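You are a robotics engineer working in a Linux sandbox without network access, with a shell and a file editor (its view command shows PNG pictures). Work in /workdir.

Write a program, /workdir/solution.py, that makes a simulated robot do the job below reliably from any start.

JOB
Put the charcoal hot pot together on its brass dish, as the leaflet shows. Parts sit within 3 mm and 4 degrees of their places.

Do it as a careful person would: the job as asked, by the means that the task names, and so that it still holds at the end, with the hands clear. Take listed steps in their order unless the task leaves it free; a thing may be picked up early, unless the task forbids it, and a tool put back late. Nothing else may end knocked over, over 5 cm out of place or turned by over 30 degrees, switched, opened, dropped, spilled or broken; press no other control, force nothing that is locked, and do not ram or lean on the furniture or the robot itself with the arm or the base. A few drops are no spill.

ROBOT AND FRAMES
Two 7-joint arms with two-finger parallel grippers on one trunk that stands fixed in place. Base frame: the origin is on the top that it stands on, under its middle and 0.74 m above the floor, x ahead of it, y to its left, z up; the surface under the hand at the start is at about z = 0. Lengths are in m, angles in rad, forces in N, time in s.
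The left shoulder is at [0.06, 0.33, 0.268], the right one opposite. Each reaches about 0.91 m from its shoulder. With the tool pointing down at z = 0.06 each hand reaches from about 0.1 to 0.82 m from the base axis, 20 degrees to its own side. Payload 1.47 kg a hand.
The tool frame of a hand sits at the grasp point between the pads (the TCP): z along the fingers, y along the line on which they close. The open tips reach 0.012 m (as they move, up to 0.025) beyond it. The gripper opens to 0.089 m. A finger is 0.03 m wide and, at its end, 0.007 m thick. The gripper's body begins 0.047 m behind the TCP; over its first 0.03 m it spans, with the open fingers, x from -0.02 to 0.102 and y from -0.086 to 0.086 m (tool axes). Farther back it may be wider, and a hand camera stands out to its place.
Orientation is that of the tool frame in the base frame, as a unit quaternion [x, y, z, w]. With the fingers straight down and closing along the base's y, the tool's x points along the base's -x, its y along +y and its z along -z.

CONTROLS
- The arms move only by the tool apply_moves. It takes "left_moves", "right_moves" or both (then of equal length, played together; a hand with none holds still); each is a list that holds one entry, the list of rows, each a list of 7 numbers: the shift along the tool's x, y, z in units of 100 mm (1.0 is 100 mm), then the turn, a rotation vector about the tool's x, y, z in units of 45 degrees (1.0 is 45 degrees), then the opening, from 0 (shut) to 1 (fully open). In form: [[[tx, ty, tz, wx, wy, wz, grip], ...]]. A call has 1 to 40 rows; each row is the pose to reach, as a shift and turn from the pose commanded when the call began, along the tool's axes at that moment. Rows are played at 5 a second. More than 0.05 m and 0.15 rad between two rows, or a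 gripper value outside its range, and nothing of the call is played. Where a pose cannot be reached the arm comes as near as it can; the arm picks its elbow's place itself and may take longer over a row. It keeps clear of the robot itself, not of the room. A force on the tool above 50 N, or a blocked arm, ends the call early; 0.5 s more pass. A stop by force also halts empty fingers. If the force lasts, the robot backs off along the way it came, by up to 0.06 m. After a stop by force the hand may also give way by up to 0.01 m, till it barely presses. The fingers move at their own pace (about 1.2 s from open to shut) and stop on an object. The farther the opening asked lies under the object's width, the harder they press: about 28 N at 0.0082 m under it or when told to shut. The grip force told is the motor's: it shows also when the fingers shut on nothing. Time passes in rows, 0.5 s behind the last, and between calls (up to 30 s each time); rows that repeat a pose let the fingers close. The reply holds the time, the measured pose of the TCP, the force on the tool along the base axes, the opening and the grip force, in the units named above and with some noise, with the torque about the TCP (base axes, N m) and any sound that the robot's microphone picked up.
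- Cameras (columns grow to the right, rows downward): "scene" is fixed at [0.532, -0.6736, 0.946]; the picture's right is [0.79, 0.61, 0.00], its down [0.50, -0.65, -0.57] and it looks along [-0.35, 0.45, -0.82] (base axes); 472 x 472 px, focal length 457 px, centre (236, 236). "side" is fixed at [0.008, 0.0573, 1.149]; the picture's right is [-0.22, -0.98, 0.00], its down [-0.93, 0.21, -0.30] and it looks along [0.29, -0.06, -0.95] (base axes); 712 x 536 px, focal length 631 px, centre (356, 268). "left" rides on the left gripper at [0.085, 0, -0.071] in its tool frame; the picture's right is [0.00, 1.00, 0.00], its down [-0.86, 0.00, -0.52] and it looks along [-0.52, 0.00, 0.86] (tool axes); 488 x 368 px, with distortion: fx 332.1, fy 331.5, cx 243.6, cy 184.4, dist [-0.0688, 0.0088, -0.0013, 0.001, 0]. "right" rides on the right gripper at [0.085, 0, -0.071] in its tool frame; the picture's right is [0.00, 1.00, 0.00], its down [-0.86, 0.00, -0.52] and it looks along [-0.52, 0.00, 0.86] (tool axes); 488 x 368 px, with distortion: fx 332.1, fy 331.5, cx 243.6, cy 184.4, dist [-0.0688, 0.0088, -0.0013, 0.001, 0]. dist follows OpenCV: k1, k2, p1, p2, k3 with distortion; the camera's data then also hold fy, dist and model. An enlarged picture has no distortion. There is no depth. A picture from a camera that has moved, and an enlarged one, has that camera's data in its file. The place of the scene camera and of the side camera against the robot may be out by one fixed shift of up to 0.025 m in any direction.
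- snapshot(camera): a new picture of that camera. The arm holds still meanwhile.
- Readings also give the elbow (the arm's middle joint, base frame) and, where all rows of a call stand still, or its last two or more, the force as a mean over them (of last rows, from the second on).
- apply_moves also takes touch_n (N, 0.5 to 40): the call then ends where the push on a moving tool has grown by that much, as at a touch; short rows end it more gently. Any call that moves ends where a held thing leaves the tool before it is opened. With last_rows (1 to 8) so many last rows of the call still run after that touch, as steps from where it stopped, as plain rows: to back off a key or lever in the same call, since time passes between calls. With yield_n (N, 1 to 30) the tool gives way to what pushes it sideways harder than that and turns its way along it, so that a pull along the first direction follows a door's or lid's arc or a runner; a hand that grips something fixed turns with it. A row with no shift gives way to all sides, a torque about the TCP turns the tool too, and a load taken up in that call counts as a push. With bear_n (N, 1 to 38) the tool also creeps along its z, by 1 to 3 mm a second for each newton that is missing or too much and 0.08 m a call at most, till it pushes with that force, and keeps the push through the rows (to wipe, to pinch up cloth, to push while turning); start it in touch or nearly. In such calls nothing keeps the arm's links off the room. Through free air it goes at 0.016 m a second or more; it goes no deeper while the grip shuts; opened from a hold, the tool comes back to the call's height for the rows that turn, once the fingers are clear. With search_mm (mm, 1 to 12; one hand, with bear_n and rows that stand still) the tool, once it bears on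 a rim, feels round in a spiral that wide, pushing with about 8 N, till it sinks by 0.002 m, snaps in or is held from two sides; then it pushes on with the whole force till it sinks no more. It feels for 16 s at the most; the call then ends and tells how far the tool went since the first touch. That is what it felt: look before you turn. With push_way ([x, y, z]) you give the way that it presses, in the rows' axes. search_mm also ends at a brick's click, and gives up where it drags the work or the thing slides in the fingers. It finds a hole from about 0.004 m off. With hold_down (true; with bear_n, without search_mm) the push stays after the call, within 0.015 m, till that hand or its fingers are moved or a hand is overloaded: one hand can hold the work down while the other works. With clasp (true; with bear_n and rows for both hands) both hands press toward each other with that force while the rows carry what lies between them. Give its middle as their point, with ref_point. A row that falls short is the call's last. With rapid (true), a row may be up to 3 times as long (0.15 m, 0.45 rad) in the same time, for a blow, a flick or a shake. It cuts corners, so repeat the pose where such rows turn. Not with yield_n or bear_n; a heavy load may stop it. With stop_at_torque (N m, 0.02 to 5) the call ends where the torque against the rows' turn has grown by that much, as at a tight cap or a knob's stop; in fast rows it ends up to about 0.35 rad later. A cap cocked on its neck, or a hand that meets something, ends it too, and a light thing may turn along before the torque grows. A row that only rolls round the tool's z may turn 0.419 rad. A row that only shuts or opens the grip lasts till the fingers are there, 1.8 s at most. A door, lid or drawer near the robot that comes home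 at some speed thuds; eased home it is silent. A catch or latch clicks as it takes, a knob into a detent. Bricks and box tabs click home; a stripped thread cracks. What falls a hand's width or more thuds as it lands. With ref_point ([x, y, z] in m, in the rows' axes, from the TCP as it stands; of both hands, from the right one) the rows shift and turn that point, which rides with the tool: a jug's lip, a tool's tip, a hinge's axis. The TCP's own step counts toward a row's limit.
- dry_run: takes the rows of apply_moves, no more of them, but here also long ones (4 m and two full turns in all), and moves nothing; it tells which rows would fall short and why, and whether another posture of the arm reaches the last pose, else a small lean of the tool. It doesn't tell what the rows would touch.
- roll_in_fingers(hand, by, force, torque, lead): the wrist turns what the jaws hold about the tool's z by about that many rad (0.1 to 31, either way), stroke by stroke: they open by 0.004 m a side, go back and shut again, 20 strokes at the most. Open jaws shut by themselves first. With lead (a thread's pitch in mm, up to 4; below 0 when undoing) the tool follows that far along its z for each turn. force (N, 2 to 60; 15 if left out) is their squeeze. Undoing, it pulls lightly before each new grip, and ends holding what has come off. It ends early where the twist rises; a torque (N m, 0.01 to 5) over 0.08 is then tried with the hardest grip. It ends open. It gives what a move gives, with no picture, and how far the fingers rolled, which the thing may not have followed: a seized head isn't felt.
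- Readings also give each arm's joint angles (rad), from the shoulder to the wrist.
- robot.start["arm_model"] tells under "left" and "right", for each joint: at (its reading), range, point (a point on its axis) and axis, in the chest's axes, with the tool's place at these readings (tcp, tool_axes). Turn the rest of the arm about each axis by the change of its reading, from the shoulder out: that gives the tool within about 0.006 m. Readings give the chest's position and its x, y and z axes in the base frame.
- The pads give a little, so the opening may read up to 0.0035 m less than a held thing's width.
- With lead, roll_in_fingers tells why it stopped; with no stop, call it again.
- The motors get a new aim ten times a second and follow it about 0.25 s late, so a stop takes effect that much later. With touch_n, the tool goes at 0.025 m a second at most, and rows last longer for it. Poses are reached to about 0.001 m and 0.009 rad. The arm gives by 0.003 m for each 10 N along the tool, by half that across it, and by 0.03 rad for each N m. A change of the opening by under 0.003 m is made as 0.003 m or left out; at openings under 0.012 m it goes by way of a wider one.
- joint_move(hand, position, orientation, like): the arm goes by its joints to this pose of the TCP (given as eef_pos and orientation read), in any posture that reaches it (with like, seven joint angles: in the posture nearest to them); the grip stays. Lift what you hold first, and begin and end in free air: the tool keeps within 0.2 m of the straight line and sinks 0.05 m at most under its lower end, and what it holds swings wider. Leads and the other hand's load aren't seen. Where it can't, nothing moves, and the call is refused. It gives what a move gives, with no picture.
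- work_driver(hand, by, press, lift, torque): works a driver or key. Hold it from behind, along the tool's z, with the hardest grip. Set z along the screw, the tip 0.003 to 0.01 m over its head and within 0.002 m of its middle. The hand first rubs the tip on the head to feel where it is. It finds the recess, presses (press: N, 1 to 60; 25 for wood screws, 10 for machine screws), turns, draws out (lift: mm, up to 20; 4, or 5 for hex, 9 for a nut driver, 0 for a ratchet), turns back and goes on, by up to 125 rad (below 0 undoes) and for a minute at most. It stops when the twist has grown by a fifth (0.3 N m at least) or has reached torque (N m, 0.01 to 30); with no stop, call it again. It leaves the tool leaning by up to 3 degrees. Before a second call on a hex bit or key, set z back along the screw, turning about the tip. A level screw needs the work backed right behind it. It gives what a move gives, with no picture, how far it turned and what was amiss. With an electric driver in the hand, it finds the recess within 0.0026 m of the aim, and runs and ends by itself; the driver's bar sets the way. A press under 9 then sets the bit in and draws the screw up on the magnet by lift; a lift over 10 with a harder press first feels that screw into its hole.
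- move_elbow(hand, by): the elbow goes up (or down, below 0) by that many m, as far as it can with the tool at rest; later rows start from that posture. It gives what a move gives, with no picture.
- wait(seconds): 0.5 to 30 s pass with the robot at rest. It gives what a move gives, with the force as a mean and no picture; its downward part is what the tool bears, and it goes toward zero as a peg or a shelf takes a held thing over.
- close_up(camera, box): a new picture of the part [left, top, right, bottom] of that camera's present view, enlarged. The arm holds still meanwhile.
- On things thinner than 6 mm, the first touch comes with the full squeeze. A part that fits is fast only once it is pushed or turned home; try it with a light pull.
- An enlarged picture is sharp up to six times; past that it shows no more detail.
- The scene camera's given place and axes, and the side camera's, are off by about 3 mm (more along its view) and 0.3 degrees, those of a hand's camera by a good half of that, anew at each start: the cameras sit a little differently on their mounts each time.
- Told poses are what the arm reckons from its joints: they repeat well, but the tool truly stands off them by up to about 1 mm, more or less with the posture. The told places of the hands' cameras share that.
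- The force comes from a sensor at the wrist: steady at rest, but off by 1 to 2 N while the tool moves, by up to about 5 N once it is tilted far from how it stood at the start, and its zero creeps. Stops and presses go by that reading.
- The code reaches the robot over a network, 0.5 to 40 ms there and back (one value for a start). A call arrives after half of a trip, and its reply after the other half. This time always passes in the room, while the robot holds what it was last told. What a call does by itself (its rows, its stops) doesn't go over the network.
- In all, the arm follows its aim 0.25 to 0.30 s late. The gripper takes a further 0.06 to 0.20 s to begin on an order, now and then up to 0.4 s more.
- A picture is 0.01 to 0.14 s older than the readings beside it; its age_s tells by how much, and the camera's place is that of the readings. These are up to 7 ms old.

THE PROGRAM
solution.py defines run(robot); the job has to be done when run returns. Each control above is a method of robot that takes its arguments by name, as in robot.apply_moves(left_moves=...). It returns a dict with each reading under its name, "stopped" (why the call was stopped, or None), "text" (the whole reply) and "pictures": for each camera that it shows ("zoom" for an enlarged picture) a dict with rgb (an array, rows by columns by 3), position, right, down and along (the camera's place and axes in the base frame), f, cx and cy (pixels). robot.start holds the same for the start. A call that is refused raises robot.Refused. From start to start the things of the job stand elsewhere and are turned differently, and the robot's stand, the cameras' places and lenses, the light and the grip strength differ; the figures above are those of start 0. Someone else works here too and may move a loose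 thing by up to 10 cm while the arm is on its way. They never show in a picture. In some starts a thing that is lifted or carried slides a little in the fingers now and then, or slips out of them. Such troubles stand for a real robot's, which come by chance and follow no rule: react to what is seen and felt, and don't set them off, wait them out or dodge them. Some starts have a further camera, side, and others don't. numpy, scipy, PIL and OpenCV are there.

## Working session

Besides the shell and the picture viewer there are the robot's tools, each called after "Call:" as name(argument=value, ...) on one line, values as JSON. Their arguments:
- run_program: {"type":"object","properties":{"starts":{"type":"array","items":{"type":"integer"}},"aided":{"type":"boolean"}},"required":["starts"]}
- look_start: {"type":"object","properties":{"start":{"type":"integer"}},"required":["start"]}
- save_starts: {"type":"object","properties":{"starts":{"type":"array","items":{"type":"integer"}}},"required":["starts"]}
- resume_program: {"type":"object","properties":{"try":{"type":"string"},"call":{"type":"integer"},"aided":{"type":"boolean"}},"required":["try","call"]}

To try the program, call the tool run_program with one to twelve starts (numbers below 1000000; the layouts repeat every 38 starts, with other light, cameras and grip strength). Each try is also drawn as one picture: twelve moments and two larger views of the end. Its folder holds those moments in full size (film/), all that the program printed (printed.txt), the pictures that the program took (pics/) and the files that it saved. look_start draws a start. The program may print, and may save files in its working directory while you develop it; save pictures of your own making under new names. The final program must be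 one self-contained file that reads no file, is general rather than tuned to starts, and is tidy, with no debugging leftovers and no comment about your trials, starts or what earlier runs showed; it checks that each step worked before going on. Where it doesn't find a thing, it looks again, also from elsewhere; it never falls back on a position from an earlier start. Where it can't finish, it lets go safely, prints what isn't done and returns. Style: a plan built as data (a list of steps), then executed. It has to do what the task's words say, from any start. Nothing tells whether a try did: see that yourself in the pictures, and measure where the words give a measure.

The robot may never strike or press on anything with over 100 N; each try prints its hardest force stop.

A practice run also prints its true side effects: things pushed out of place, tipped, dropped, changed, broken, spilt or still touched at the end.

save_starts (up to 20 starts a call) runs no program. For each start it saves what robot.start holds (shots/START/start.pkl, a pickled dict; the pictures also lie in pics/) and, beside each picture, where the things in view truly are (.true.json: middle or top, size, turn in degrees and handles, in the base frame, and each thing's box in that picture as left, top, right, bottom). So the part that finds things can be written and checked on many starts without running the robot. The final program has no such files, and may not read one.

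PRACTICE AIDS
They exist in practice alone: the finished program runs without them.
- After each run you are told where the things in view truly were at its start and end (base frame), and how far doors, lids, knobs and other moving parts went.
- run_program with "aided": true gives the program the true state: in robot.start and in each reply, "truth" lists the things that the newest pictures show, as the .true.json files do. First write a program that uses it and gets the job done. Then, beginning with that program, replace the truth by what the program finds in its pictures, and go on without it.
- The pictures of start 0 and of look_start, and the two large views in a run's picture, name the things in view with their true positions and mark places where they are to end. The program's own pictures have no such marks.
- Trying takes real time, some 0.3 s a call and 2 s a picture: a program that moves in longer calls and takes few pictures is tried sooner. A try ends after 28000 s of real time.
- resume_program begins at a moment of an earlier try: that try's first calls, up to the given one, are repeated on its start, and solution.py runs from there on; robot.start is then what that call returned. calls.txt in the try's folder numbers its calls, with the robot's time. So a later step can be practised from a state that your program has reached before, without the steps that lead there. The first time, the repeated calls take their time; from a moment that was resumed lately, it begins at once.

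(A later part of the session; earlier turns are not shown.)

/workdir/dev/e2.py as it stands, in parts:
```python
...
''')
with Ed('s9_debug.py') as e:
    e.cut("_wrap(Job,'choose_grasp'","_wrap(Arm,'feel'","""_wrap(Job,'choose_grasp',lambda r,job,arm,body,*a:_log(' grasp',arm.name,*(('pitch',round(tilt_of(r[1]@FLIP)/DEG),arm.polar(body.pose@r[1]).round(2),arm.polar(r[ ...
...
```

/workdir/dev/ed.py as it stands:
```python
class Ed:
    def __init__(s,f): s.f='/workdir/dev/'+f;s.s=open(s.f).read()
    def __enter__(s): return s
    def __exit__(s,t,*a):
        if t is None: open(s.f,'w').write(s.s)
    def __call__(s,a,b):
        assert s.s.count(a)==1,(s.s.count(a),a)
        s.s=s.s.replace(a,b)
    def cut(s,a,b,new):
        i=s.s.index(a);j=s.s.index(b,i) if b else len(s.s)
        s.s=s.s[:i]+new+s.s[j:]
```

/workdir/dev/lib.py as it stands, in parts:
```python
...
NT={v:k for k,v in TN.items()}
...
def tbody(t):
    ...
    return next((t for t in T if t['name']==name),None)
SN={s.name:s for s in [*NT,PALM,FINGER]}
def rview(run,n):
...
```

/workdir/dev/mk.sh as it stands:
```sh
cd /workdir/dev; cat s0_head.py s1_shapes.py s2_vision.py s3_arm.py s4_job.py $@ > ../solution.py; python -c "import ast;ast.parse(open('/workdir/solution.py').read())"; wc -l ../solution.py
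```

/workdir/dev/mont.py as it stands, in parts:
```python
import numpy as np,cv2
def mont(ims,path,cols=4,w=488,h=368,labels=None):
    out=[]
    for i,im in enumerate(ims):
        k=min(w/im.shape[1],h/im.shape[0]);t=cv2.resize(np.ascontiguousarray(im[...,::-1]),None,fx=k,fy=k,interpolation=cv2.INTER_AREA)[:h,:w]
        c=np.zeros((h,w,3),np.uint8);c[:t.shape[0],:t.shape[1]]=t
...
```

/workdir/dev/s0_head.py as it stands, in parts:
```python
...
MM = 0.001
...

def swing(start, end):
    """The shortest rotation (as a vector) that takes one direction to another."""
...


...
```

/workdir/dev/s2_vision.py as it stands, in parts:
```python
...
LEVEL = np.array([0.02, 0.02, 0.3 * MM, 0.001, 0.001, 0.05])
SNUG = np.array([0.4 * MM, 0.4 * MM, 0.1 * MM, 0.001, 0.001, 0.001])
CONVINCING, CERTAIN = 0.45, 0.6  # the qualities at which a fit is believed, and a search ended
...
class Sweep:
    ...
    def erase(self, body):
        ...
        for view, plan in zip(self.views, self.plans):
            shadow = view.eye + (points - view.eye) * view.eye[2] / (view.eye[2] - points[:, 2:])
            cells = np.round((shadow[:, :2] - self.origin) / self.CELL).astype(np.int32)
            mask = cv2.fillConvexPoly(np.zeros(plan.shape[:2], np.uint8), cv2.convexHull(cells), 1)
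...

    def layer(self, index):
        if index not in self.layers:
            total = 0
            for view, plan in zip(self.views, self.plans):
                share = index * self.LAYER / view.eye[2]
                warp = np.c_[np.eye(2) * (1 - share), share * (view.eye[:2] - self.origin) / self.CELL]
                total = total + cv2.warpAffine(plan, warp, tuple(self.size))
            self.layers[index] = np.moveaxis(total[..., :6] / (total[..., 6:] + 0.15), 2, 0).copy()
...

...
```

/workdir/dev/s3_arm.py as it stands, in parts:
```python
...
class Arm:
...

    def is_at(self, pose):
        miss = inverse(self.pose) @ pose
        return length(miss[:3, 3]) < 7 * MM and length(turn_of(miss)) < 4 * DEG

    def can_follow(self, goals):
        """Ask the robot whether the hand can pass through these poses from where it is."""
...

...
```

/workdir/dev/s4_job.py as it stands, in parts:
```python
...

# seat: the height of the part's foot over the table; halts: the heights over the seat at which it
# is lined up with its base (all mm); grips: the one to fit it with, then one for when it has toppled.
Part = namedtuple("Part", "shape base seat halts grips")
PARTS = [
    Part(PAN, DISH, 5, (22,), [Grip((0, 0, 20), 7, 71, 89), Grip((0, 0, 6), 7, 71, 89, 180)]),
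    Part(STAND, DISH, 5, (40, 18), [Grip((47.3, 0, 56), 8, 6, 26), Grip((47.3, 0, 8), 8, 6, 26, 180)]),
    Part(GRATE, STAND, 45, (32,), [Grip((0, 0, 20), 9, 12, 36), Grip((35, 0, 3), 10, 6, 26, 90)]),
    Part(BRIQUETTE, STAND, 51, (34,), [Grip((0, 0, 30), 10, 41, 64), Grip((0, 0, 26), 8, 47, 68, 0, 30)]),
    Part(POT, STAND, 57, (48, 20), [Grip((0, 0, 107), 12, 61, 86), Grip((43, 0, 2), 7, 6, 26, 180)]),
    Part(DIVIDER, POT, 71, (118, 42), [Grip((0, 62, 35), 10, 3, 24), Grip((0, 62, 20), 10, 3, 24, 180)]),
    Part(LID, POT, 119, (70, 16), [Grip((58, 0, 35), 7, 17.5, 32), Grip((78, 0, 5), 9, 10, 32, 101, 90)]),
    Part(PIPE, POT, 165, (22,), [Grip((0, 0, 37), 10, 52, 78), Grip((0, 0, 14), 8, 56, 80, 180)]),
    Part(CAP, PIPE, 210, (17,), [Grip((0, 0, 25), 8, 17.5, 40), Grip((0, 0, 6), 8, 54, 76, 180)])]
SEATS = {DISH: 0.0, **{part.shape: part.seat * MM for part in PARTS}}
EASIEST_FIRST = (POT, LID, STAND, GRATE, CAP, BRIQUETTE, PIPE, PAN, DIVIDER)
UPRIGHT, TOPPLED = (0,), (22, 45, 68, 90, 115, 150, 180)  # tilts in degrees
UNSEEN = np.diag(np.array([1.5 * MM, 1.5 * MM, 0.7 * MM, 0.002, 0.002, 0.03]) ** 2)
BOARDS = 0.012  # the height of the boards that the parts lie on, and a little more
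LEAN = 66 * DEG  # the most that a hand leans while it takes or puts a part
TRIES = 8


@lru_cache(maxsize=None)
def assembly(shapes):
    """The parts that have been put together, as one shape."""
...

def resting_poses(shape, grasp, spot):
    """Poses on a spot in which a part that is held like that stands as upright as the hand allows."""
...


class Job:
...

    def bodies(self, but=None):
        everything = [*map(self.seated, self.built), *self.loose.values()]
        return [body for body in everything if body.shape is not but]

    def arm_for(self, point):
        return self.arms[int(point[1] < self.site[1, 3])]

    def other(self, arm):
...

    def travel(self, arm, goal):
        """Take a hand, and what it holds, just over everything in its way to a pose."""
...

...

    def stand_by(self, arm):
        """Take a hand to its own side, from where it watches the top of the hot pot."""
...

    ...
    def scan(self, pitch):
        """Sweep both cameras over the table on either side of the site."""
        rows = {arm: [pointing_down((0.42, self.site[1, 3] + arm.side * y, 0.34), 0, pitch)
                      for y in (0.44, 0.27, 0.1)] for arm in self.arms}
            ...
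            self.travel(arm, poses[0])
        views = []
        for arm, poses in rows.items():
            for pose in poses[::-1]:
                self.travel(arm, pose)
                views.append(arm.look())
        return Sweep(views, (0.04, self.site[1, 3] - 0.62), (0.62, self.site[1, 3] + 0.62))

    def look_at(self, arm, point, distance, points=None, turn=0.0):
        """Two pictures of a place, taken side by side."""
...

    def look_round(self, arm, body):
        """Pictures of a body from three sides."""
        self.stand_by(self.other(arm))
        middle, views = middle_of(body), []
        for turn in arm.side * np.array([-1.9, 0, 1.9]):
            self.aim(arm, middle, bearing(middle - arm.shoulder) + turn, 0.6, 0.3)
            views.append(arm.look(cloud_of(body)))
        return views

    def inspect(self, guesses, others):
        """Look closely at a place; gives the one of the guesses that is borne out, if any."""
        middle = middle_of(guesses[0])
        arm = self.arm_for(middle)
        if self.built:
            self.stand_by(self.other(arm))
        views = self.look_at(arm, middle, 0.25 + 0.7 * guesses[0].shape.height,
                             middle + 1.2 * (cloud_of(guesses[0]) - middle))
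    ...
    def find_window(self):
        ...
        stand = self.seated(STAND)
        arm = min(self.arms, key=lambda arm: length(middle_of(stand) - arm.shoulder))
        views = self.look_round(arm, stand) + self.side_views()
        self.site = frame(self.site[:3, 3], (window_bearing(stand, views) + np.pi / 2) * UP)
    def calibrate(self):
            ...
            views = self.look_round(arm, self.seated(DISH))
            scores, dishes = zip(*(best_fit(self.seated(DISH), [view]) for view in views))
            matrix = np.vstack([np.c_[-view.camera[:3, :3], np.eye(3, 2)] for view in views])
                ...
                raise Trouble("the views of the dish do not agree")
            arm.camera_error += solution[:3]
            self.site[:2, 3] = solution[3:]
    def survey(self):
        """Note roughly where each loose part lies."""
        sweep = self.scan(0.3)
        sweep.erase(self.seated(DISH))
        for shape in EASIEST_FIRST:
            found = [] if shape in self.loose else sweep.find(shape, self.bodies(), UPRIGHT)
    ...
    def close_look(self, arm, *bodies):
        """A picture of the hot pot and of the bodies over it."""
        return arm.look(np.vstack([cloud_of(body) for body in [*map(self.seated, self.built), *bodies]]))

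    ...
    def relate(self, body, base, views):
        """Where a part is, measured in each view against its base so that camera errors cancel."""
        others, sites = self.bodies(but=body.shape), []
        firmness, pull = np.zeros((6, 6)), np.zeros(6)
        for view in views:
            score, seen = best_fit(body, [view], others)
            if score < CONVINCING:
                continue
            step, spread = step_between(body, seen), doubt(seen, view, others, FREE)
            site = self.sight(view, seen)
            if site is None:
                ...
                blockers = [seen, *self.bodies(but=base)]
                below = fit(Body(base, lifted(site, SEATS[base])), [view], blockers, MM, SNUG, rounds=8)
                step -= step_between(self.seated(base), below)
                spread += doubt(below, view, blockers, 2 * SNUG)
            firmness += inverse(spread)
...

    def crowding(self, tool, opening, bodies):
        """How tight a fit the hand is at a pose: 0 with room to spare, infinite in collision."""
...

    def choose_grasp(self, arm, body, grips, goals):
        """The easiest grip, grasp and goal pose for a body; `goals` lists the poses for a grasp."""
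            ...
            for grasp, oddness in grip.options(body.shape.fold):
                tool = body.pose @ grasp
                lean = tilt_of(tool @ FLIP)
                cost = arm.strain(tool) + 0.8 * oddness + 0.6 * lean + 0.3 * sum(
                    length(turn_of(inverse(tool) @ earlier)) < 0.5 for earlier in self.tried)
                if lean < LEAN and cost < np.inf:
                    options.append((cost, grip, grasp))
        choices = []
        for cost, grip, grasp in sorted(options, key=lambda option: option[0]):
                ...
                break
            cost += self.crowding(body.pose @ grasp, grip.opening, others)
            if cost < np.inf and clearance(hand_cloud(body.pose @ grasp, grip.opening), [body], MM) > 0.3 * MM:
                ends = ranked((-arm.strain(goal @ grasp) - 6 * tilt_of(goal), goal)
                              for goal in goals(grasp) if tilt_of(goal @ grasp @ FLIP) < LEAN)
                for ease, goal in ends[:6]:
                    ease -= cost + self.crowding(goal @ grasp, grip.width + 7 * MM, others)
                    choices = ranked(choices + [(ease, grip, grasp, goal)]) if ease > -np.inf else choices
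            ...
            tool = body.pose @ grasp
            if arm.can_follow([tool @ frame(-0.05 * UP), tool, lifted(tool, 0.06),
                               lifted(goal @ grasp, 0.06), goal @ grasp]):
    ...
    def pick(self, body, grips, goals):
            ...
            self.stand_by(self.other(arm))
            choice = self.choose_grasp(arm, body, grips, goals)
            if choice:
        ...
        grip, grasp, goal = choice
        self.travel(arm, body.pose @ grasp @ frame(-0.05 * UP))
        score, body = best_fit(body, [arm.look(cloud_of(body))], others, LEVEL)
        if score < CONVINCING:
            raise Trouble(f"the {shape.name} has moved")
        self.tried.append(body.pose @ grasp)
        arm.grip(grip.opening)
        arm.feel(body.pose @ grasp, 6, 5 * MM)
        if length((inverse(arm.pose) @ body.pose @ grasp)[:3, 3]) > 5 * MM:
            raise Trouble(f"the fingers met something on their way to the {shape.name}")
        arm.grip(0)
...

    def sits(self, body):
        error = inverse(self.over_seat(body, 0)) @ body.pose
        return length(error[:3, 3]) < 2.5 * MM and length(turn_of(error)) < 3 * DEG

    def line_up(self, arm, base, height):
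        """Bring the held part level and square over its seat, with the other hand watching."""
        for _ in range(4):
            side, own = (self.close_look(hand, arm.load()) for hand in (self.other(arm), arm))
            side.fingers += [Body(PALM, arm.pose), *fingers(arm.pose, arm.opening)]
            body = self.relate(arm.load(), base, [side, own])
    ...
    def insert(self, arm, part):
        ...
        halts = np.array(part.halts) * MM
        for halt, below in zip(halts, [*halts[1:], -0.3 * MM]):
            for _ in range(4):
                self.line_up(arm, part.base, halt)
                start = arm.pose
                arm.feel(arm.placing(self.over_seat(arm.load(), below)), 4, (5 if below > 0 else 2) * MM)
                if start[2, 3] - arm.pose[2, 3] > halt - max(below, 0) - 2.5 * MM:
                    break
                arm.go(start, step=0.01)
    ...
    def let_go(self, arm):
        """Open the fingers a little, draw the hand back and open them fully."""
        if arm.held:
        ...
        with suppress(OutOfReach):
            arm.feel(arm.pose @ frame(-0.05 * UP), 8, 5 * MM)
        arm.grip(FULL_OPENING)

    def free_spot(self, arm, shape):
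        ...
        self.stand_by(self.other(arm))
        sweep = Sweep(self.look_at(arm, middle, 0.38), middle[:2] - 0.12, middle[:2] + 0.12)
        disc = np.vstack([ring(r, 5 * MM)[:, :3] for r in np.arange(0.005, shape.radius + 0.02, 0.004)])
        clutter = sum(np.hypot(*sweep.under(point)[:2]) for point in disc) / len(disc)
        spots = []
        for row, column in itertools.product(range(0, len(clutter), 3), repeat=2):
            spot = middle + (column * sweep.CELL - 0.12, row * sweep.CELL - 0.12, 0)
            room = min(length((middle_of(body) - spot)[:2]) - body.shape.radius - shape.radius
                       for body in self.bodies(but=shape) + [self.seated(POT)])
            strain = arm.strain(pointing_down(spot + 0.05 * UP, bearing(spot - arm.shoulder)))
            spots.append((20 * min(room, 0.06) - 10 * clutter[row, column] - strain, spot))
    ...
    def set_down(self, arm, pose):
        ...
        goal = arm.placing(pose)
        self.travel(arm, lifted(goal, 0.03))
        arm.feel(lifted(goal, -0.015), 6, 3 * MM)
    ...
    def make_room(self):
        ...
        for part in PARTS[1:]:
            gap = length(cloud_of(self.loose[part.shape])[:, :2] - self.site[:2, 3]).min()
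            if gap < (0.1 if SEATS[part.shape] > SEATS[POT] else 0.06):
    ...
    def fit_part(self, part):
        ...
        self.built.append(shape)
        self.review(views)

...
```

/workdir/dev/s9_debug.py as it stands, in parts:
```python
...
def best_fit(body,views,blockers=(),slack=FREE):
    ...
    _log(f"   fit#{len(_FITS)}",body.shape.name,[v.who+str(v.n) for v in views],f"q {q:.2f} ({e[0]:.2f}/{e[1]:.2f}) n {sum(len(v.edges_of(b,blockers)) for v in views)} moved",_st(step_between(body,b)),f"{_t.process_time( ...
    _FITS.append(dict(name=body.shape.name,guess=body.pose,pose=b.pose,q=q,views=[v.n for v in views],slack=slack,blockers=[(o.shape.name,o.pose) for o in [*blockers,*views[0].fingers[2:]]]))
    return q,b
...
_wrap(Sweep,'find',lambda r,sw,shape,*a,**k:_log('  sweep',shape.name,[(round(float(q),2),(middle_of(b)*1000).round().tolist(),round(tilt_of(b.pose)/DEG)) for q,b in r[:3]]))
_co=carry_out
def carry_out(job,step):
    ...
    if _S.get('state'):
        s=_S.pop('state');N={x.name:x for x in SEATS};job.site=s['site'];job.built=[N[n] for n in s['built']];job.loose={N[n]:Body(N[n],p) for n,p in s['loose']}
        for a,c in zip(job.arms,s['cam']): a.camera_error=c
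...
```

```bash
cd /workdir/dev && mkdir -p bak015 && cp s*.py bak015/ && cat > e5.py <<'EOF'
from ed import Ed
with Ed('s2_vision.py') as e:
    e('SNUG = np.array([0.4 * MM, 0.4 * MM,','SNUG = np.array([0.8 * MM, 0.8 * MM,')
    e('''            shadow = view.eye + (points - view.eye) * view.eye[2] / (view.eye[2] - points[:, 2:])
''','''            stretch = view.eye[2] / np.maximum(view.eye[2] - points[:, 2:], 0.02)
            shadow = view.eye + (points - view.eye) * stretch
''')
    e('''            total = 0
''','''            total = np.zeros((*self.size[::-1], 7), np.float32)
''')
    e('total = total + cv2.warpAffine','total += cv2.warpAffine')
    e('''@lru_cache(maxsize=None)
def template''','''def find_leaflet(views, places):
    """The leaflet, facing the robot from about one of the places; gives its quality and body."""
    face, rated = LEAFLET.edges_from(np.array([-1, 0, 0.3]))[::4], []
    for pose in map(frame, places):
        edges = moved_edges(pose, face)
        shown = [(view, edges[view.sees(edges[:, :3])]) for view in views]
        weights = [view.match(seen, 7)[2] for view, seen in shown if len(seen)]
        rated.append((np.concatenate([np.zeros(15), *weights]).mean(), Body(LEAFLET, pose)))
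    fits = [fit(body, views, (), 10 * MM, LEVEL) for _, body in ranked(rated)[:8]]
    return best_fit(best_of(fits, views, ())[1], views, (), LEVEL)


@lru_cache(maxsize=None)
def template''')
with Ed('s3_arm.py') as e:
    e('''    def can_follow(''','''    def is_twisted(self):
        """Whether the wrist has folded over to the wrong side."""
        return self.joints[5] < 0.2 or abs(self.joints[4]) > 2

    def can_follow(''')
with Ed('s4_job.py') as e:
    e.cut('# seat: the height','SEATS = ','''# seat: the height of the part's foot over the table; halts: the heights over the seat at which it
# is lined up with its base, and last the one at which it is let go (all in mm); grips: the one to
# fit it with, then one for when it has toppled.
Part = namedtuple("Part", "shape base seat halts grips")
PARTS = [
    Part(PAN, DISH, 5, (22, -0.3),
         [Grip((0, 0, 20), 7, 71, 89), Grip((0, 0, 6), 7, 71, 89, roll=180)]),
    Part(STAND, DISH, 5, (40, 18, -0.3),
         [Grip((47.3, 0, 56), 8, 6, 26), Grip((47.3, 0, 8), 8, 6, 26, roll=180)]),
    Part(GRATE, STAND, 45, (32, -0.3),
         [Grip((0, 0, 20), 9, 12, 36), Grip((35, 0, 3), 10, 6, 26, roll=90)]),
    Part(BRIQUETTE, STAND, 51, (34, -0.3),
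         [Grip((0, 0, 30), 10, 41, 64), Grip((0, 0, 26), 8, 47, 68, spin=30)]),
    Part(POT, STAND, 57, (48, 20, -0.3),
         [Grip((0, 0, 107), 12, 61, 86), Grip((43, 0, 2), 7, 6, 26, roll=180)]),
    Part(DIVIDER, POT, 71, (118, 42, -0.3),
         [Grip((0, 62, 35), 10, 3, 24), Grip((0, 62, 20), 10, 3, 24, roll=180)]),
    Part(LID, POT, 119, (70, 16, -0.3),
         [Grip((58, 0, 35), 7, 17.5, 32), Grip((78, 0, 5), 9, 10, 32, roll=101, spin=90)]),
    Part(PIPE, POT, 165, (22, 1.5),
         [Grip((0, 0, 37), 10, 52, 78), Grip((0, 0, 14), 8, 56, 80, roll=180)]),
    Part(CAP, PIPE, 210, (17, 1.5),
         [Grip((0, 0, 25), 8, 17.5, 40), Grip((0, 0, 6), 8, 54, 76, roll=180)])]
''')
    e('''BOARDS = 0.012''','''LAST_KNOWN = np.diag(np.array([MM, MM, MM, 0.03, 0.03, 0.03]) ** 2)
BOARDS = 0.012''')
    e('''LEAN = 66''','''HEADROOM = 0.135  # an empty hand above this height clears any part, wherever it may lie
LEAN = 66''')
    e('''        return self.arms[int(point[1] < self.site[1, 3])]
''','''        """The arm on whose side of the site a point lies; for the site itself, the nearer arm."""
        aside = point[1] - self.site[1, 3]
        return self.arms[int((aside if abs(aside) > 0.05 else point[1]) < 0)]
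''')
    e('''    def bodies(self, but=None):
        everything = [*map(self.seated, self.built), *self.loose.values()]
        return [body for body in everything if body.shape is not but]
''','''    def stack(self):
        return [self.seated(shape) for shape in self.built]

    def bodies(self, but=None):
        return [body for body in [*self.stack(), *self.loose.values()] if body.shape is not but]

    def off_axis(self, points):
        return length(points[..., :2] - self.site[:2, 3])
''')
    e.cut('    def travel(','    def stand_by','''    def in_the_open(self, arm, pose):
        """A pose, shifted out from under the pot's rim so that the hand can rise from it."""
        point = apply(pose, middle_of(arm.held) if arm.held else 0 * UP)
        if POT in self.built and 0.04 < self.off_axis(point) < 0.25 and point[2] < SEATS[LID]:
            column = np.vstack(arm.cloud(pose) + np.arange(0.01, 0.13, 0.005)[:, None, None] * UP)
            for shift in np.arange(0, 0.09, 0.01)[:, None] * heading(bearing(point - self.site[:3, 3])):
                if clearance(column + shift, [self.seated(POT), self.seated(LID)]) > 4 * MM:
                    return frame(shift) @ pose
        return pose

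    def course(self, arm, goal):
        """Poses that take a hand, and what it holds, just over everything in its way to a goal."""
        start, end = self.in_the_open(arm, arm.pose), self.in_the_open(arm, goal)
        poses = np.array([start] + arm.way(start, end, 0.025 if arm.held else 0.035))
        clouds, heights = np.array([arm.cloud(pose) for pose in poses]), poses[:, 2, 3]
        tops = np.maximum(skyline(clouds, self.bodies(), 0.03), BOARDS) + 0.022
        rises = (np.maximum(tops, 0 if arm.held else HEADROOM) - clouds[..., 2]).max(1)
        needed = heights + (rises if arm.held else np.maximum(rises, 0))
        needed = (needed - 2.5 * length(poses[:, None, :2, 3] - poses[:, :2, 3])).max(1)
        needed = np.minimum(np.maximum.accumulate(needed), np.maximum.accumulate(needed[::-1])[::-1])
        poses = [lifted(pose, rise) for pose, rise in zip(poses, needed - heights)]
        return [start, poses[0], *poses, poses[-1], end, goal]

    def travel(self, arm, goal):
        """Take a hand to a pose, after getting the other hand out of its way."""
        poses, other = self.course(arm, goal), self.other(arm)
        swept = np.vstack([arm.cloud(pose) for pose in poses])
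        gap = clearance(arm.cloud(arm.pose), other.limbs(), 0.06)
        if clearance(swept, other.limbs(), 0.06) < gap - 0.01:
            self.park(other)
            if clearance(swept, other.limbs()) < 0.01:
                raise OutOfReach(f"the {other.name} hand is in the way")
        arm.go(*poses, step=0.03 if arm.held else 0.04)
        if not arm.held:
            arm.raise_elbow()

    def overhead(self, arm, aside, pitch):
        """A pose high over the table, so far to the arm's side of the site."""
        return pointing_down((0.42, self.site[1, 3] + arm.side * aside, 0.34), 0, pitch)

    def park(self, arm):
        """Take a hand that holds nothing out to its own side, open and with its wrist at ease."""
        if arm.held:
            return
        pose = self.overhead(arm, 0.44, 0.3)
        with suppress(OutOfReach):
            if not arm.is_at(pose):
                arm.go(*self.course(arm, pose))
        if arm.is_twisted() or not arm.is_at(pose):
            with suppress(OutOfReach):
                arm.go(lifted(arm.pose, pose[2, 3] - arm.pose[2, 3]))
            arm.unwind(pose)
        arm.raise_elbow()
        arm.grip(FULL_OPENING)

    def overlooks(self, arm, pose, point):
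        """Whether the camera would see a point from a tool pose, or have the hot pot in between."""
        ray = np.linspace(point, apply(pose, arm.mount[:3, 3]), 150)
        return self.off_axis(point) < LID.radius or clearance(ray, self.stack()) > 3 * MM

    def has_room(self, arm, pose):
        points = arm.cloud(pose, FULL_OPENING)
        return (points[:, 2].min() > HEADROOM
                and clearance(points, self.bodies() + self.other(arm).limbs()) > 0.025)

    def aim(self, arm, target, *sight):
        """Take a hand's camera to a viewpoint that has room for it and a free line of sight."""
        poses = arm.viewpoints(target, *sight)
        for parked in ([arm] if arm.is_twisted() else [], self.arms if poses else []):
            for hand in parked:
                self.park(hand)
            free = (pose for pose in poses if self.has_room(arm, pose) and self.overlooks(arm, pose, target))
            for pose in itertools.islice(free, 0, 40, 4):
                if not arm.is_at(pose, 0.02, 8 * DEG):
                    if not arm.can_follow(self.course(arm, pose)[1::3] + [pose]):
                        continue
                    self.travel(arm, pose)
                arm.grip(FULL_OPENING)
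                return
        raise OutOfReach(f"the {arm.name} hand has no place to look from")

''')
    e.cut('        rows = {arm: [pointing_down','        return Sweep(views, (0.04','''        views = []
        for arm in self.arms:
            self.park(self.other(arm))
            for aside in (0.1, 0.27, 0.44):
                with suppress(OutOfReach):
                    self.travel(arm, self.overhead(arm, aside, pitch))
                views.append(arm.look())
''')
    e.cut('    def look_at(','    def inspect','''    def pictures(self, arm, sights, points):
        """Pictures from those of the viewpoints that the hand can get to."""
        if self.built:
            self.stand_by(self.other(arm))
        views = []
        for sight in sights:
            with suppress(OutOfReach):
                self.aim(arm, *sight)
                views.append(arm.look(points))
        return views

    def look_at(self, arm, point, distance, points=None, turn=0.0):
        """Two pictures of a place, taken side by side."""
        out = point - arm.shoulder
        slant = np.interp(length(out[:2]), (0.15, 0.45), (0.6, 0.2)) + 0.2 * abs(turn)
        sights = [(point, bearing(out) + turn, slant, distance, aside * distance) for aside in (-0.25, 0.25)]
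        return self.pictures(arm, sights, points)

    def look_round(self, arm, body):
        """Pictures of a body from three sides."""
        middle = middle_of(body)
        sights = [(middle, bearing(middle - arm.shoulder) + arm.side * turn, 0.6, 0.3) for turn in (-1.9, 0, 1.9)]
        return self.pictures(arm, sights, cloud_of(body))

''')
    e('''        arm = self.arm_for(middle)
        if self.built:
            self.stand_by(self.other(arm))
        views = self.look_at(arm, middle,''','''        views = self.look_at(self.arm_for(middle), middle,''')
    e('''                self.stand_by(self.other(arm))
                yield''','''                yield''')
    e('''        arm = min(self.arms, key=lambda arm: length(middle_of(stand) - arm.shoulder))
        views = self.look_round(arm, stand)''','''        views = self.look_round(self.arm_for(middle_of(stand)), stand)''')
    e.cut('            scores, dishes = zip','            arm.camera_error +=','''            matrix, places = 0.1 * np.eye(3, 5), np.zeros(3)
            for view in views:
                score, dish = best_fit(self.seated(DISH), [view])
                if score >= CONVINCING:
                    matrix = np.vstack([matrix, np.c_[-view.camera[:3, :3], np.eye(3, 2)]])
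                    places = np.r_[places, middle_of(dish) - DISH.middle]
            solution = np.linalg.lstsq(matrix, places, rcond=None)[0]
            if len(places) < 9 or np.abs(matrix @ solution - places).max() > 3 * MM:
                self.find_site()
                raise Trouble("the views of the dish do not agree")
''')
    e('''        """Note roughly where each loose part lies."""
        sweep = self.scan(0.3)
        sweep.erase(self.seated(DISH))
''','''        """Note roughly where the leaflet stands and where each loose part lies."""
        sweep = self.scan(0.3)
        behind_dish = self.site[:3, 3] + np.mgrid[0.08:0.34:0.02, -0.2:0.21:0.02, 0:1].reshape(3, -1).T
        score, leaflet = find_leaflet(sweep.views, behind_dish)
        if score >= CONVINCING:
            self.loose[LEAFLET] = leaflet
        for body in self.bodies():
            sweep.erase(body)
''')
    e('[*map(self.seated, self.built), *bodies]','[*self.stack(), *bodies]')
    e('''        others, sites = self.bodies(but=body.shape), []
        firmness, pull = np.zeros((6, 6)), np.zeros(6)
        for view in views:
            score, seen = best_fit(body, [view], others)
            if score < CONVINCING:
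                continue
''','''        others, sites = self.bodies(but=body.shape), []
        firmness, pull = np.zeros((6, 6)), np.zeros(6)
        for view in views:
            score, seen = best_fit(body, [view], others)
            if score < CONVINCING:
                firmness += inverse(LAST_KNOWN)
                continue
''')
    e('blockers, MM, SNUG, rounds=8)','blockers, 1.5 * MM, SNUG)')
    e('blockers, 2 * SNUG)','blockers, SNUG)')
    e.cut('    def crowding(','    def choose_grasp','''    def crowding(self, arm, tool, opening, bodies):
        """How tight the hand's way to a pose is: 0 with room to spare, infinite in collision."""
        points = arm.cloud(tool, opening)
        points = np.vstack([points - share * APPROACH * tool[:3, 2] for share in (0, 0.5, 1)])
        room, height = clearance(points, bodies, 0.02), points[:, 2].min()
        if room < MM or height < 4 * MM:
            return np.inf
        return (1 - room / 0.02) ** 2 + 100 * max(0, BOARDS - height)

''')
    e('''LEAN = 66''','''APPROACH = 0.05  # how far a hand goes straight along its fingers to a part, and back from it
LEAN = 66''')
    e('''            cost += self.crowding(body.pose @ grasp, grip.opening, others)
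            if cost < np.inf and clearance(hand_cloud(body.pose @ grasp, grip.opening), [body], MM) > 0.3 * MM:
''','''            tool = body.pose @ grasp
            if clearance(cloud_of(body), arm.limbs(tool, grip.opening), MM) < 0.3 * MM:
                continue
            cost += self.crowding(arm, tool, grip.opening, others)
            if cost < np.inf:
                cost += not self.overlooks(arm, drawn_back(tool), middle_of(body))
''')
    e('self.crowding(goal @ grasp,','self.crowding(arm, goal @ grasp,')
    e('[tool @ frame(-0.05 * UP), tool,','[drawn_back(tool), tool,')
    e('''def resting_poses''','''def drawn_back(tool):
    return tool @ frame(-APPROACH * UP)


def resting_poses''')
    e('''            self.stand_by(self.other(arm))
            choice =''','''            choice =''')
    e('''        self.travel(arm, body.pose @ grasp @ frame(-0.05 * UP))
''','''        self.tried.append(body.pose @ grasp)
        self.stand_by(self.other(arm))
        arm.grip(grip.opening)
        self.travel(arm, drawn_back(body.pose @ grasp))
''')
    e('''        self.tried.append(body.pose @ grasp)
        arm.grip(grip.opening)
        arm.feel''','''        arm.feel''')
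    e('''    def sits(self, body):
        error = inverse(self.over_seat(body, 0)) @ body.pose
        return length(error[:3, 3]) < 2.5 * MM and length(turn_of(error)) < 3 * DEG
''','''    def sits(self, body, shift=2.5 * MM, turn=3 * DEG):
        error = inverse(self.over_seat(body, 0)) @ body.pose
        return length(error[:3, 3]) < shift and length(turn_of(error)) < turn

    def still_holds(self, arm):
        width = self.taken[1]
        return abs(arm.opening - width) < min(8 * MM, 0.6 * width)
''')
    e('''        for _ in range(4):
            side, own =''','''        self.stand_by(self.other(arm))
        for _ in range(4):
            if not self.still_holds(arm):
                raise Trouble(f"the {arm.held.shape.name} has slipped from the fingers")
            side, own =''')
    e('side.fingers += [Body(PALM, arm.pose), *fingers(arm.pose, arm.opening)]','side.fingers += arm.limbs()')
    e('zip(halts, [*halts[1:], -0.3 * MM])','zip(halts, halts[1:])')
    e('''                start = arm.pose
                arm.feel(arm.placing(self.over_seat(arm.load(), below)), 4, (5 if below > 0 else 2) * MM)
                if start[2, 3] - arm.pose[2, 3] > halt - max(below, 0) - 2.5 * MM:
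''','''                start, goal = arm.pose, arm.placing(self.over_seat(arm.load(), below))
                arm.feel(goal, 4, 2 * MM if below == halts[-1] else 5 * MM)
                if arm.pose[2, 3] - goal[2, 3] < 2.7 * MM:
''')
    e('"""Open the fingers a little, draw the hand back and open them fully."""','"""Open the fingers a little and draw the hand back."""')
    e('''            arm.feel(arm.pose @ frame(-0.05 * UP), 8, 5 * MM)
        arm.grip(FULL_OPENING)
''','''            arm.feel(drawn_back(arm.pose), 8, 5 * MM)
''')
    e('''        self.stand_by(self.other(arm))
        sweep = Sweep(self.look_at''','''        sweep = Sweep(self.look_at''')
    e('''        spots = []
''','''        taken = np.vstack([cloud_of(body)[::3, :2] for body in self.bodies(but=shape) + [self.seated(POT)]])
        spots = []
''')
    e('''            room = min(length((middle_of(body) - spot)[:2]) - body.shape.radius - shape.radius
                       for body in self.bodies(but=shape) + [self.seated(POT)])
''','''            room = length(taken - spot[:2]).min() - shape.radius
''')
    e('gap = length(cloud_of(self.loose[part.shape])[:, :2] - self.site[:2, 3]).min()','gap = self.off_axis(cloud_of(self.loose[part.shape])).min()')
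    e.cut('        self.review(views)',None,'''        if LID in self.built[:-1]:
            self.check_lid(views)

    def check_lid(self, views):
        """The lid lies loosely: if a later part has jolted it off its seat, go back to it."""
        lid = self.relate(self.seated(LID), POT, views)
        if not self.sits(lid, 2.8 * MM, 3.7 * DEG):
            while self.built[-1] is not LID:
                part = PARTS[len(self.built) - 2]
                self.loose[part.shape] = self.seated(self.built.pop())
                self.set_aside(part)
            self.loose[self.built.pop()] = lid
            raise Trouble("the ring lid has left its seat")

    def build_up_to(self, shape):
        """Fit a part, after any earlier one that had to come off again."""
        while shape not in self.built:
            self.fit_part(PARTS[len(self.built) - 1])

    def clear_hands(self):
        """Put back what a hand still holds, and take both hands out to their sides."""
        for arm in self.arms:
            if arm.held:
                arm.grip(0)
                if self.still_holds(arm):
                    self.set_down(arm, self.taken[0])
                    continue
                body = arm.load()
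                floor = SEATS[body.shape] if self.off_axis(body.pose[:3, 3]) < 0.015 else BOARDS
                arm.note_load(Body(body.shape, lifted(body.pose, floor - body.pose[2, 3])))
            if arm.asked_opening < FULL_OPENING:
                self.let_go(arm)
        for arm in sorted(self.arms, key=lambda arm: -arm.side * (arm.pose[1, 3] - self.site[1, 3])):
            self.park(arm)

    def give_up(self):
        """Leave nothing in the hands: what cannot be put back is lowered onto what is under it."""
        for _ in range(2):
            with suppress(Trouble):
                self.clear_hands()
            for arm in [arm for arm in self.arms if arm.held]:
                with suppress(Trouble):
                    arm.feel(lifted(arm.pose, -cloud_of(arm.load())[:, 2].min()), 6, 3 * MM)
                    self.let_go(arm)


# ---------------------------------------------------------------- the plan

Step = namedtuple("Step", "title action arguments", defaults=[()])
PLAN = [
    Step("find the brass dish", Job.find_site),
    Step("calibrate the hand cameras", Job.calibrate),
    Step("find the parts", Job.survey),
    Step("make room round the dish", Job.make_room),
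    Step("fit the ash pan", Job.build_up_to, [PAN]),
    Step("fit the fire stand", Job.build_up_to, [STAND]),
    Step("find the fire stand's window", Job.find_window),
    Step("fit the iron grate", Job.build_up_to, [GRATE]),
    Step("fit the charcoal briquette", Job.build_up_to, [BRIQUETTE]),
    Step("fit the copper pot", Job.build_up_to, [POT]),
    Step("fit the broth divider", Job.build_up_to, [DIVIDER]),
    Step("fit the ring lid", Job.build_up_to, [LID]),
    Step("fit the chimney pipe", Job.build_up_to, [PIPE]),
    Step("fit the damper cap", Job.build_up_to, [CAP]),
    Step("take the hands clear", Job.clear_hands)]


def carry_out(job, step):
    """Do one step, and again with clear hands after trouble; tells whether it got done."""
    job.tried.clear()
    for attempt in range(TRIES):
        try:
            if attempt:
                job.clear_hands()
            step.action(job, *step.arguments)
            return True
        except Trouble as trouble:
            print(f"{step.title}: {trouble}")
    return False


def run(robot):
    job = Job(robot)
    for number, step in enumerate(PLAN):
        if not carry_out(job, step):
            job.give_up()
            print("Not done:", "; ".join(left.title for left in PLAN[number:]))
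            return
    print("The hot pot is put together.")
''')
with Ed('s3_arm.py') as e:
    e('''    def is_at(self, pose):
        miss = inverse(self.pose) @ pose
        return length(miss[:3, 3]) < 7 * MM and length(turn_of(miss)) < 4 * DEG
''','''    def is_at(self, pose):
        return is_near(self.pose, pose, 7 * MM, 4 * DEG)
''')
with Ed('s4_job.py') as e:
    e('arm.is_at(pose, 0.02, 8 * DEG)','is_near(arm.pose, pose, 0.02, 8 * DEG)')
    e('''        error = inverse(self.over_seat(body, 0)) @ body.pose
        return length(error[:3, 3]) < shift and length(turn_of(error)) < turn
''','''        return is_near(self.over_seat(body, 0), body.pose, shift, turn)
''')
with Ed('s0_head.py') as e:
    e('''def swing(''','''def is_near(pose, other, shift, turn):
    miss = inverse(pose) @ other
    return length(miss[:3, 3]) < shift and length(turn_of(miss)) < turn


def swing(''')
with Ed('s9_debug.py') as e:
    e("for x in SEATS}","for x in [*SEATS,LEAFLET]}")
    e("*views[0].fingers[2:]]","*(views[0].fingers[2:] if views else [])]")
    e("_co=carry_out","""_wrap(Job,'park',lambda r,job,arm:_log('  park',arm.name,np.round(arm.joints,2)))
_wrap(Arm,'unwind',lambda r,arm,p:_log('  UNWIND',arm.name,arm.is_at(p)))
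_co=carry_out""")
with Ed('lib.py') as e:
    e("[*NT,PALM,FINGER]","[*NT,PALM,FINGER,LINK,LEAFLET]")
EOF
python e5.py && sh mk.sh s9_debug.py && time python t1.py
```

```text
1711 ../solution.py
ash pan 0.8 15 [ 0.17 -0.89  0.04  0.07  0.19  0.18] [ 0.47 -0.79  0.04  0.09  0.17  0.2 ]
    rows 37 0.01 0.105 [315, 315, 316, 318, 319, 321, 323, 324, 326, 327, 329, 330, 332, 334, 335, 337, 339, 340, 340]
    rows 19 0.026 0.022 [65, 69, 69, 69, 69, 77, 77, 76, 71, 62]
    tilt 90 ['direct 62/30', 'direct 62/30', 'direct 62/30', 'g0 48/33->12 1s']
    tilt 180 ['g1 45/65->70 1s', 'g1 45/65->70 1s', 'g1 45/65->70 1s', 'g1 45/65->70 1s']
fire stand 0.3 0 [ 0.21  0.1   0.08  1.55  0.   -0.  ] [ 0.48 -0.89  0.08  0.37 -0.    0.  ]
    rows 35 0.027 0.081 [107, 106, 106, 106, 106, 106, 112, 144, 144, 144, 144, 144, 144, 144, 125, 125, 125, 117]
    tilt 90 ['direct 57/45', 'direct 62/30', 'direct 62/30', 'direct 62/30']
    tilt 180 ['g1 45/65->70 3s', 'g1 45/65->70 3s', 'g1 45/65->70 3s', 'g1 45/65->70 3s']
iron grate 0.1 15 [ 0.16  0.95  0.04  0.01 -0.21  0.15] [ 0.47  0.8   0.08  0.25 -0.23  0.13]
    rows 24 0.033 0.05 [117, 138, 159, 160, 173, 201, 229, 256, 284, 312, 340, 340, 340]
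    rows 21 0.027 0.014 [65, 69, 69, 69, 69, 76, 124, 124, 124, 124, 112]
    tilt 148 ['g1 58/65->25 1s', 'g1 58/65->25 1s', 'g1 58/65->25 1s', 'g1 58/65->25 1s']
charcoal briquette 0.1 15 [ 0.3  -0.47  0.05 -0.3   0.18  0.19] [ 0.47 -0.79  0.09  0.27  0.13  0.23]
    rows 23 0.034 0.088 [112, 137, 162, 162, 173, 204, 234, 264, 294, 324, 340, 340]
    rows 17 0.025 0.039 [78, 77, 77, 84, 109, 132, 140, 140, 128]
    tilt 90 ['g1 30/60->0 0s', 'g1 30/60->0 0s', 'g1 30/60->0 0s', 'g1 45/33->12 0s']
copper pot 0.1 0 [ 0.4   0.22  0.13 -0.24 -0.    0.  ] [ 0.46 -0.79  0.17 -0.78  0.    0.  ]
    rows 27 0.03 0.083 [150, 149, 149, 149, 177, 199, 199, 199, 199, 218, 228, 228, 228, 220]
    tilt 138 ['g1 12/65->85 0s', 'g0 48/50->40 0s', 'g0 48/50->40 0s', 'g1 12/65->85 0s']
    tilt 180 ['g1 30/65->85 0s', 'g1 30/65->85 0s', 'g1 30/65->85 0s', 'g1 15/65->100 0s']
broth divider 0.2 0 [ 0.23 -0.5   0.06  0.1  -0.    0.  ] [ 0.51  0.88  0.12  0.69 -0.   -0.  ]
    rows 24 0.033 0.095 [220, 220, 229, 245, 260, 274, 287, 300, 313, 326, 340, 340, 340]
    rows 37 0.028 0.081 [82, 83, 83, 83, 83, 83, 83, 83, 83, 83, 90, 143, 183, 203, 248, 248, 248, 248, 238]
    tilt 70 ['g0 25/45->0 0s', 'g0 10/60->0 0s', 'g0 10/60->0 1s', 'g0 55/15->0 1s']
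    tilt 180 ['g1 30/65->85 1s', 'g1 30/65->85 1s', 'g1 45/50->86 1s', 'g1 60/65->55 1s']
ring lid 0.1 0 [ 0.47 -0.39  0.06  0.72 -0.   -0.  ] [ 0.51  0.71  0.17  0.86 -0.   -0.  ]
    rows 33 0.029 0.062 [85, 86, 86, 86, 86, 107, 118, 118, 155, 193, 199, 250, 251, 251, 251, 239, 241]
    tilt 159 ['g1 58/65->36 0s', 'g1 58/65->36 0s', 'none', 'g1 58/65->36 0s']
chimney pipe 0.2 0 [ 0.44 -0.27  0.06 -0.25 -0.    0.  ] [ 0.46 -0.79  0.21 -0.08 -0.    0.  ]
    rows 24 0.033 0.095 [241, 241, 249, 262, 274, 286, 297, 308, 318, 329, 340, 340, 340]
    rows 23 0.026 0.03 [84, 83, 83, 98, 138, 181, 206, 231, 248, 248, 248, 236]
    tilt 70 ['direct 30/45', 'direct 40/30', 'direct 40/30', 'direct 21/60']
    tilt 96 ['g0 29/65->10 2s', 'direct 36/60', 'direct 36/60', 'g1 21/65->25 1s']
    tilt 180 ['g1 45/65->70 3s', 'g1 45/65->70 3s', 'g1 45/65->70 2s', 'g1 45/65->70 2s']
damper cap 0.5 0 [ 0.42  0.33  0.05  0.03 -0.   -0.  ] [ 0.46  0.79  0.25  0.08 -0.   -0.  ]
    rows 20 0.035 0.083 [236, 261, 262, 262, 276, 292, 308, 324, 340, 340, 340]
    rows 24 0.023 0.045 [77, 75, 75, 107, 150, 192, 214, 252, 280, 280, 280, 268, 268]
    tilt 45 ['direct 45/0', 'direct 45/0', 'direct 35/15', 'direct 45/0']
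    tilt 127 ['g1 18/65->55 2s', 'g1 18/65->55 1s', 'g1 18/65->55 2s', 'g1 18/65->55 1s']
real	1m3.516s
user	1m3.389s
sys	0m0.080s
```

```bash
cd /workdir/dev && python - <<'EOF'
from ed import Ed
with Ed('s4_job.py') as e:
    e("< gap - 0.01:","< max(gap - 0.01, 0.02):")
EOF
cat > t4.py <<'EOF'
from lib import *
from types import SimpleNamespace as NS
Arm.can_follow=lambda *a:True
S={}
def play(arm,poses,**k):
    P=[arm.pose]+poses;S['rows']+=len(poses)
    d=max(length((inverse(a)@b)[:3,3]) for a,b in zip(P,P[1:]));r=max(length(turn_of(inverse(a)@b)) for a,b in zip(P,P[1:]))
    if d>.05 or r>.15: S['ev'].append(f'ROW {d:.3f} {r:.3f}')
    bad=sum(arm.strain(p)==np.inf for p in poses)
    if bad: S['ev'].append(f"{S['at']}:strain{arm.name[0]}{bad}")
    c=clearance(np.vstack([arm.cloud(p) for p in poses[::2]]),job.other(arm).limbs(),.1);S['arm']=min(S['arm'],c)
    arm.pose=poses[-1];arm.opening=arm.asked_opening or S['w']
Arm.play=play;Arm.raise_elbow=lambda a:0
Arm.look=lambda a,p=None:NS(fingers=[])
best_fit=lambda b,*a:(1,b)
Job.relate=lambda j,b,*a:b
_pk=Job.park
def park(j,a): S['ev'].append(f"{S['at']}:park{a.name[0]}");_pk(j,a)
Job.park=park
for n in map(int,sys.argv[1:]):
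    class R: start=pickle.load(open(f'../shots/{n}/start.pkl','rb'))
    T={t['name']:t for f in glob.glob(f'/workdir/shots/{n}/pics/*.true.json') for t in (lambda T:T['things'] if isinstance(T,dict) else T)(json.load(open(f)))}
    if 'brass dish' not in T: print(n,'no dish');continue
    job=Job(R());job.built=[DISH];S.update(rows=0,ev=[],arm=1,at='cal');t=time.time()
    job.site=frame((*T['brass dish']['centre'][:2],0),(0,0,n*1.3));job.loose={s:tbody(T[NT[s]]) for s in EASIEST_FIRST if NT[s] in T}
    if 'hot pot leaflet' in T: job.loose[LEAFLET]=Body(LEAFLET,frame((*T['hot pot leaflet']['centre'][:2],0),(0,0,(T['hot pot leaflet']['yaw']+90)*DEG))@frame((-.0965,0,0)))
    for a in job.arms: _pk(job,a)
    for a in job.arms:
        k=len(job.look_round(a,job.seated(DISH)))
        if k<3: S['ev'].append(f'round{a.name[0]}{k}')
    for part in PARTS:
        s=part.shape;S['at']=s.name.split()[-1];S['w']=part.grips[0].width
        if s in job.loose:
          try:
            b=job.loose[s];m=middle_of(b)
            k=len(job.look_at(job.arm_for(m),m,.25+.7*s.height))
            if k<2: S['ev'].append(f"{S['at']}:look{k}")
            goals=[job.seated(s).pose@spun(t) for t in around(s.fold or 12)]
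            arm,goal=job.pick(b,part.grips[:1],lambda g:goals)
            job.travel(arm,arm.placing(lifted(goal,part.halts[0]*MM)));job.insert(arm,part);job.let_go(arm);job.side_views()
          except Trouble as e: S['ev'].append(f"{S['at']}:{e}");[setattr(a,'held',None) for a in job.arms]
          job.loose.pop(s,None)
        job.built.append(s);job.tried.clear()
    print(n,job.site[:2,3].round(2),len(T),'rows',S['rows'],'arm gap',round(S['arm']*1000),S['ev'],round(time.time()-t),flush=True)
EOF
(python t4.py 0 1 2 3 4 5 6 7 8 9 10 11 12 > /tmp/a.txt 2>&1 &  python t4.py 13 14 15 16 17 18 19 20 21 22 23 24 25 > /tmp/b.txt 2>&1; wait; cat /tmp/a.txt /tmp/b.txt | cut -c1-400)
```

```text
Traceback (most recent call last):
  File "/workdir/dev/t4.py", line 39, in <module>
    arm,goal=job.pick(b,part.grips[:1],lambda g:goals)
             ~~~~~~~~^^^^^^^^^^^^^^^^^^^^^^^^^^^^^^^^^
  File "/workdir/dev/s4_job.py", line 457, in pick
    score, body = best_fit(body, [arm.look(cloud_of(body))], others, LEVEL)
                  ~~~~~~~~^^^^^^^^^^^^^^^^^^^^^^^^^^^^^^^^^^^^^^^^^^^^^^^^^
  File "/workdir/dev/s2_vision.py", line 195, in best_fit
    fits = [fit(body, views, blockers, 1.2 * MM, slack, rounds=10)]
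            ~~~^^^^^^^^^^^^^^^^^^^^^^^^^^^^^^^^^^^^^^^^^^^^^^^^^^^
  File "/workdir/dev/s2_vision.py", line 117, in fit
    shown = [(view, view.edges_of(body, blockers)) for view in views]
                    ^^^^^^^^^^^^^
AttributeError: 'types.SimpleNamespace' object has no attribute 'edges_of'
Traceback (most recent call last):
  File "/workdir/dev/t4.py", line 39, in <module>
    arm,goal=job.pick(b,part.grips[:1],lambda g:goals)
             ~~~~~~~~^^^^^^^^^^^^^^^^^^^^^^^^^^^^^^^^^
  File "/workdir/dev/s4_job.py", line 457, in pick
    score, body = best_fit(body, [arm.look(cloud_of(body))], others, LEVEL)
                  ~~~~~~~~^^^^^^^^^^^^^^^^^^^^^^^^^^^^^^^^^^^^^^^^^^^^^^^^^
  File "/workdir/dev/s2_vision.py", line 195, in best_fit
    fits = [fit(body, views, blockers, 1.2 * MM, slack, rounds=10)]
            ~~~^^^^^^^^^^^^^^^^^^^^^^^^^^^^^^^^^^^^^^^^^^^^^^^^^^^
  File "/workdir/dev/s2_vision.py", line 117, in fit
    shown = [(view, view.edges_of(body, blockers)) for view in views]
                    ^^^^^^^^^^^^^
AttributeError: 'types.SimpleNamespace' object has no attribute 'edges_of'
```

```bash
cd /workdir/dev && sed -i 's/^best_fit=lambda/import lib;lib.best_fit=lambda/' t4.py && (python t4.py 0 1 2 3 4 5 6 7 8 9 10 11 12 > /tmp/a.txt 2>&1 &  python t4.py 13 14 15 16 17 18 19 20 21 22 23 24 25 > /tmp/b.txt 2>&1; wait; cat /tmp/a.txt /tmp/b.txt | cut -c1-400)
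```

```text
0 [ 0.39 -0.05] 13 rows 2045 arm gap 37 ['cal:strainl4', 'stand:parkr', 'divider:parkl', 'divider:parkl'] 11
1 [0.36 0.12] 14 rows 1821 arm gap 47 ['divider:parkl', 'divider:parkr'] 10
2 [ 0.28 -0.16] 13 rows 1870 arm gap 53 ['cal:strainr6', 'cal:parkr'] 10
3 [ 0.43 -0.2 ] 13 rows 1805 arm gap 71 ['cal:strainr8'] 10
4 [ 0.39 -0.2 ] 13 rows 1810 arm gap 63 [] 10
5 [0.38 0.  ] 15 rows 1890 arm gap 44 ['divider:parkl', 'divider:parkr'] 10
6 [ 0.4  -0.16] 13 rows 1995 arm gap 37 ['cal:strainr3', 'divider:parkl', 'divider:parkr', 'divider:parkl'] 11
7 [ 0.4  -0.05] 13 rows 1832 arm gap 55 ['cal:strainl3'] 10
8 [ 0.41 -0.05] 13 rows 1898 arm gap 36 ['divider:parkl', 'divider:parkl'] 11
9 [ 0.36 -0.17] 13 rows 1862 arm gap 51 [] 10
10 [ 0.31 -0.21] 13 rows 1817 arm gap 56 ['cal:strainr3'] 10
11 [ 0.41 -0.16] 13 rows 1915 arm gap 38 ['divider:parkl', 'divider:parkr', 'divider:parkl'] 12
12 [ 0.32 -0.15] 13 rows 1856 arm gap 56 ['cal:parkr'] 11
13 [0.4  0.23] 13 rows 1846 arm gap 62 ['cal:strainl3'] 11
14 [ 0.4  -0.17] 13 rows 1932 arm gap 38 ['divider:parkl', 'divider:parkr', 'divider:parkl'] 10
15 [ 0.38 -0.08] 13 rows 1850 arm gap 52 [] 10
16 [ 0.34 -0.08] 13 rows 1947 arm gap 37 ['cal:strainr3', 'cal:parkr', 'divider:parkl', 'divider:parkr', 'divider:parkl'] 11
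17 [ 0.34 -0.06] 13 rows 1884 arm gap 53 ['cal:strainl3', 'cal:parkr'] 11
18 [ 0.42 -0.16] 13 rows 1792 arm gap 71 [] 10
19 [ 0.36 -0.08] 13 rows 1959 arm gap 37 ['cal:strainr3', 'cal:parkr', 'divider:parkl', 'divider:parkr', 'divider:parkl'] 11
20 [ 0.3  -0.22] 13 rows 1809 arm gap 68 [] 10
21 [ 0.38 -0.14] 13 rows 1858 arm gap 63 ['cal:strainr4'] 10
22 [ 0.36 -0.08] 13 rows 1906 arm gap 42 ['cal:parkr', 'divider:parkl', 'divider:parkr'] 11
23 [ 0.33 -0.19] 13 rows 1789 arm gap 53 [] 10
24 [ 0.4  -0.07] 13 rows 1880 arm gap 41 ['cal:strainr6', 'divider:parkl', 'divider:parkr'] 11
25 [ 0.41 -0.15] 13 rows 1814 arm gap 64 ['cal:strainr6'] 11
```

```bash
cd /workdir/dev && python - <<'EOF'
from ed import Ed
with Ed('s4_job.py') as e:
    e.cut('    def travel(','        arm.go(*poses, step','''    def make_way(self, arm, poses):
        """Get the other hand away from the poses that this one is going to."""
        other, swept = self.other(arm), np.vstack([arm.cloud(pose) for pose in poses])
        if clearance(swept, other.limbs()) < ELBOW_ROOM:
            self.park(other)
            if clearance(swept, other.limbs()) < ELBOW_ROOM / 3:
                raise OutOfReach(f"the {other.name} hand is in the way")

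    def travel(self, arm, goal):
        poses = self.course(arm, goal)
        self.make_way(arm, poses)
''')
    e("self.other(arm).limbs()) > 0.025)","self.other(arm).limbs()) > ELBOW_ROOM)")
    e("APPROACH = 0.05","ELBOW_ROOM = 0.028  # the gap kept to the other arm, and by a watching hand to everything\nAPPROACH = 0.05")
    e('''        arm.grip(grip.opening)
        self.travel(arm, drawn''','''        self.make_way(arm, [body.pose @ grasp])
        arm.grip(grip.opening)
        self.travel(arm, drawn''')
    e('''        self.travel(arm, lifted(goal, 0.03))''','''        self.make_way(arm, [goal])
        self.travel(arm, lifted(goal, 0.03))''')
EOF
python t4.py 0 6 16 19; sh mk.sh s9_debug.py
```

```text
0 [ 0.39 -0.05] 13 rows 1895 arm gap 34 ['cal:strainl4'] 11
6 [ 0.4  -0.16] 13 rows 1895 arm gap 36 ['cal:strainr3'] 11
16 [ 0.34 -0.08] 13 rows 1838 arm gap 34 ['cal:strainr3'] 11
19 [ 0.36 -0.08] 13 rows 1850 arm gap 34 ['cal:strainr3'] 11
1716 ../solution.py
```

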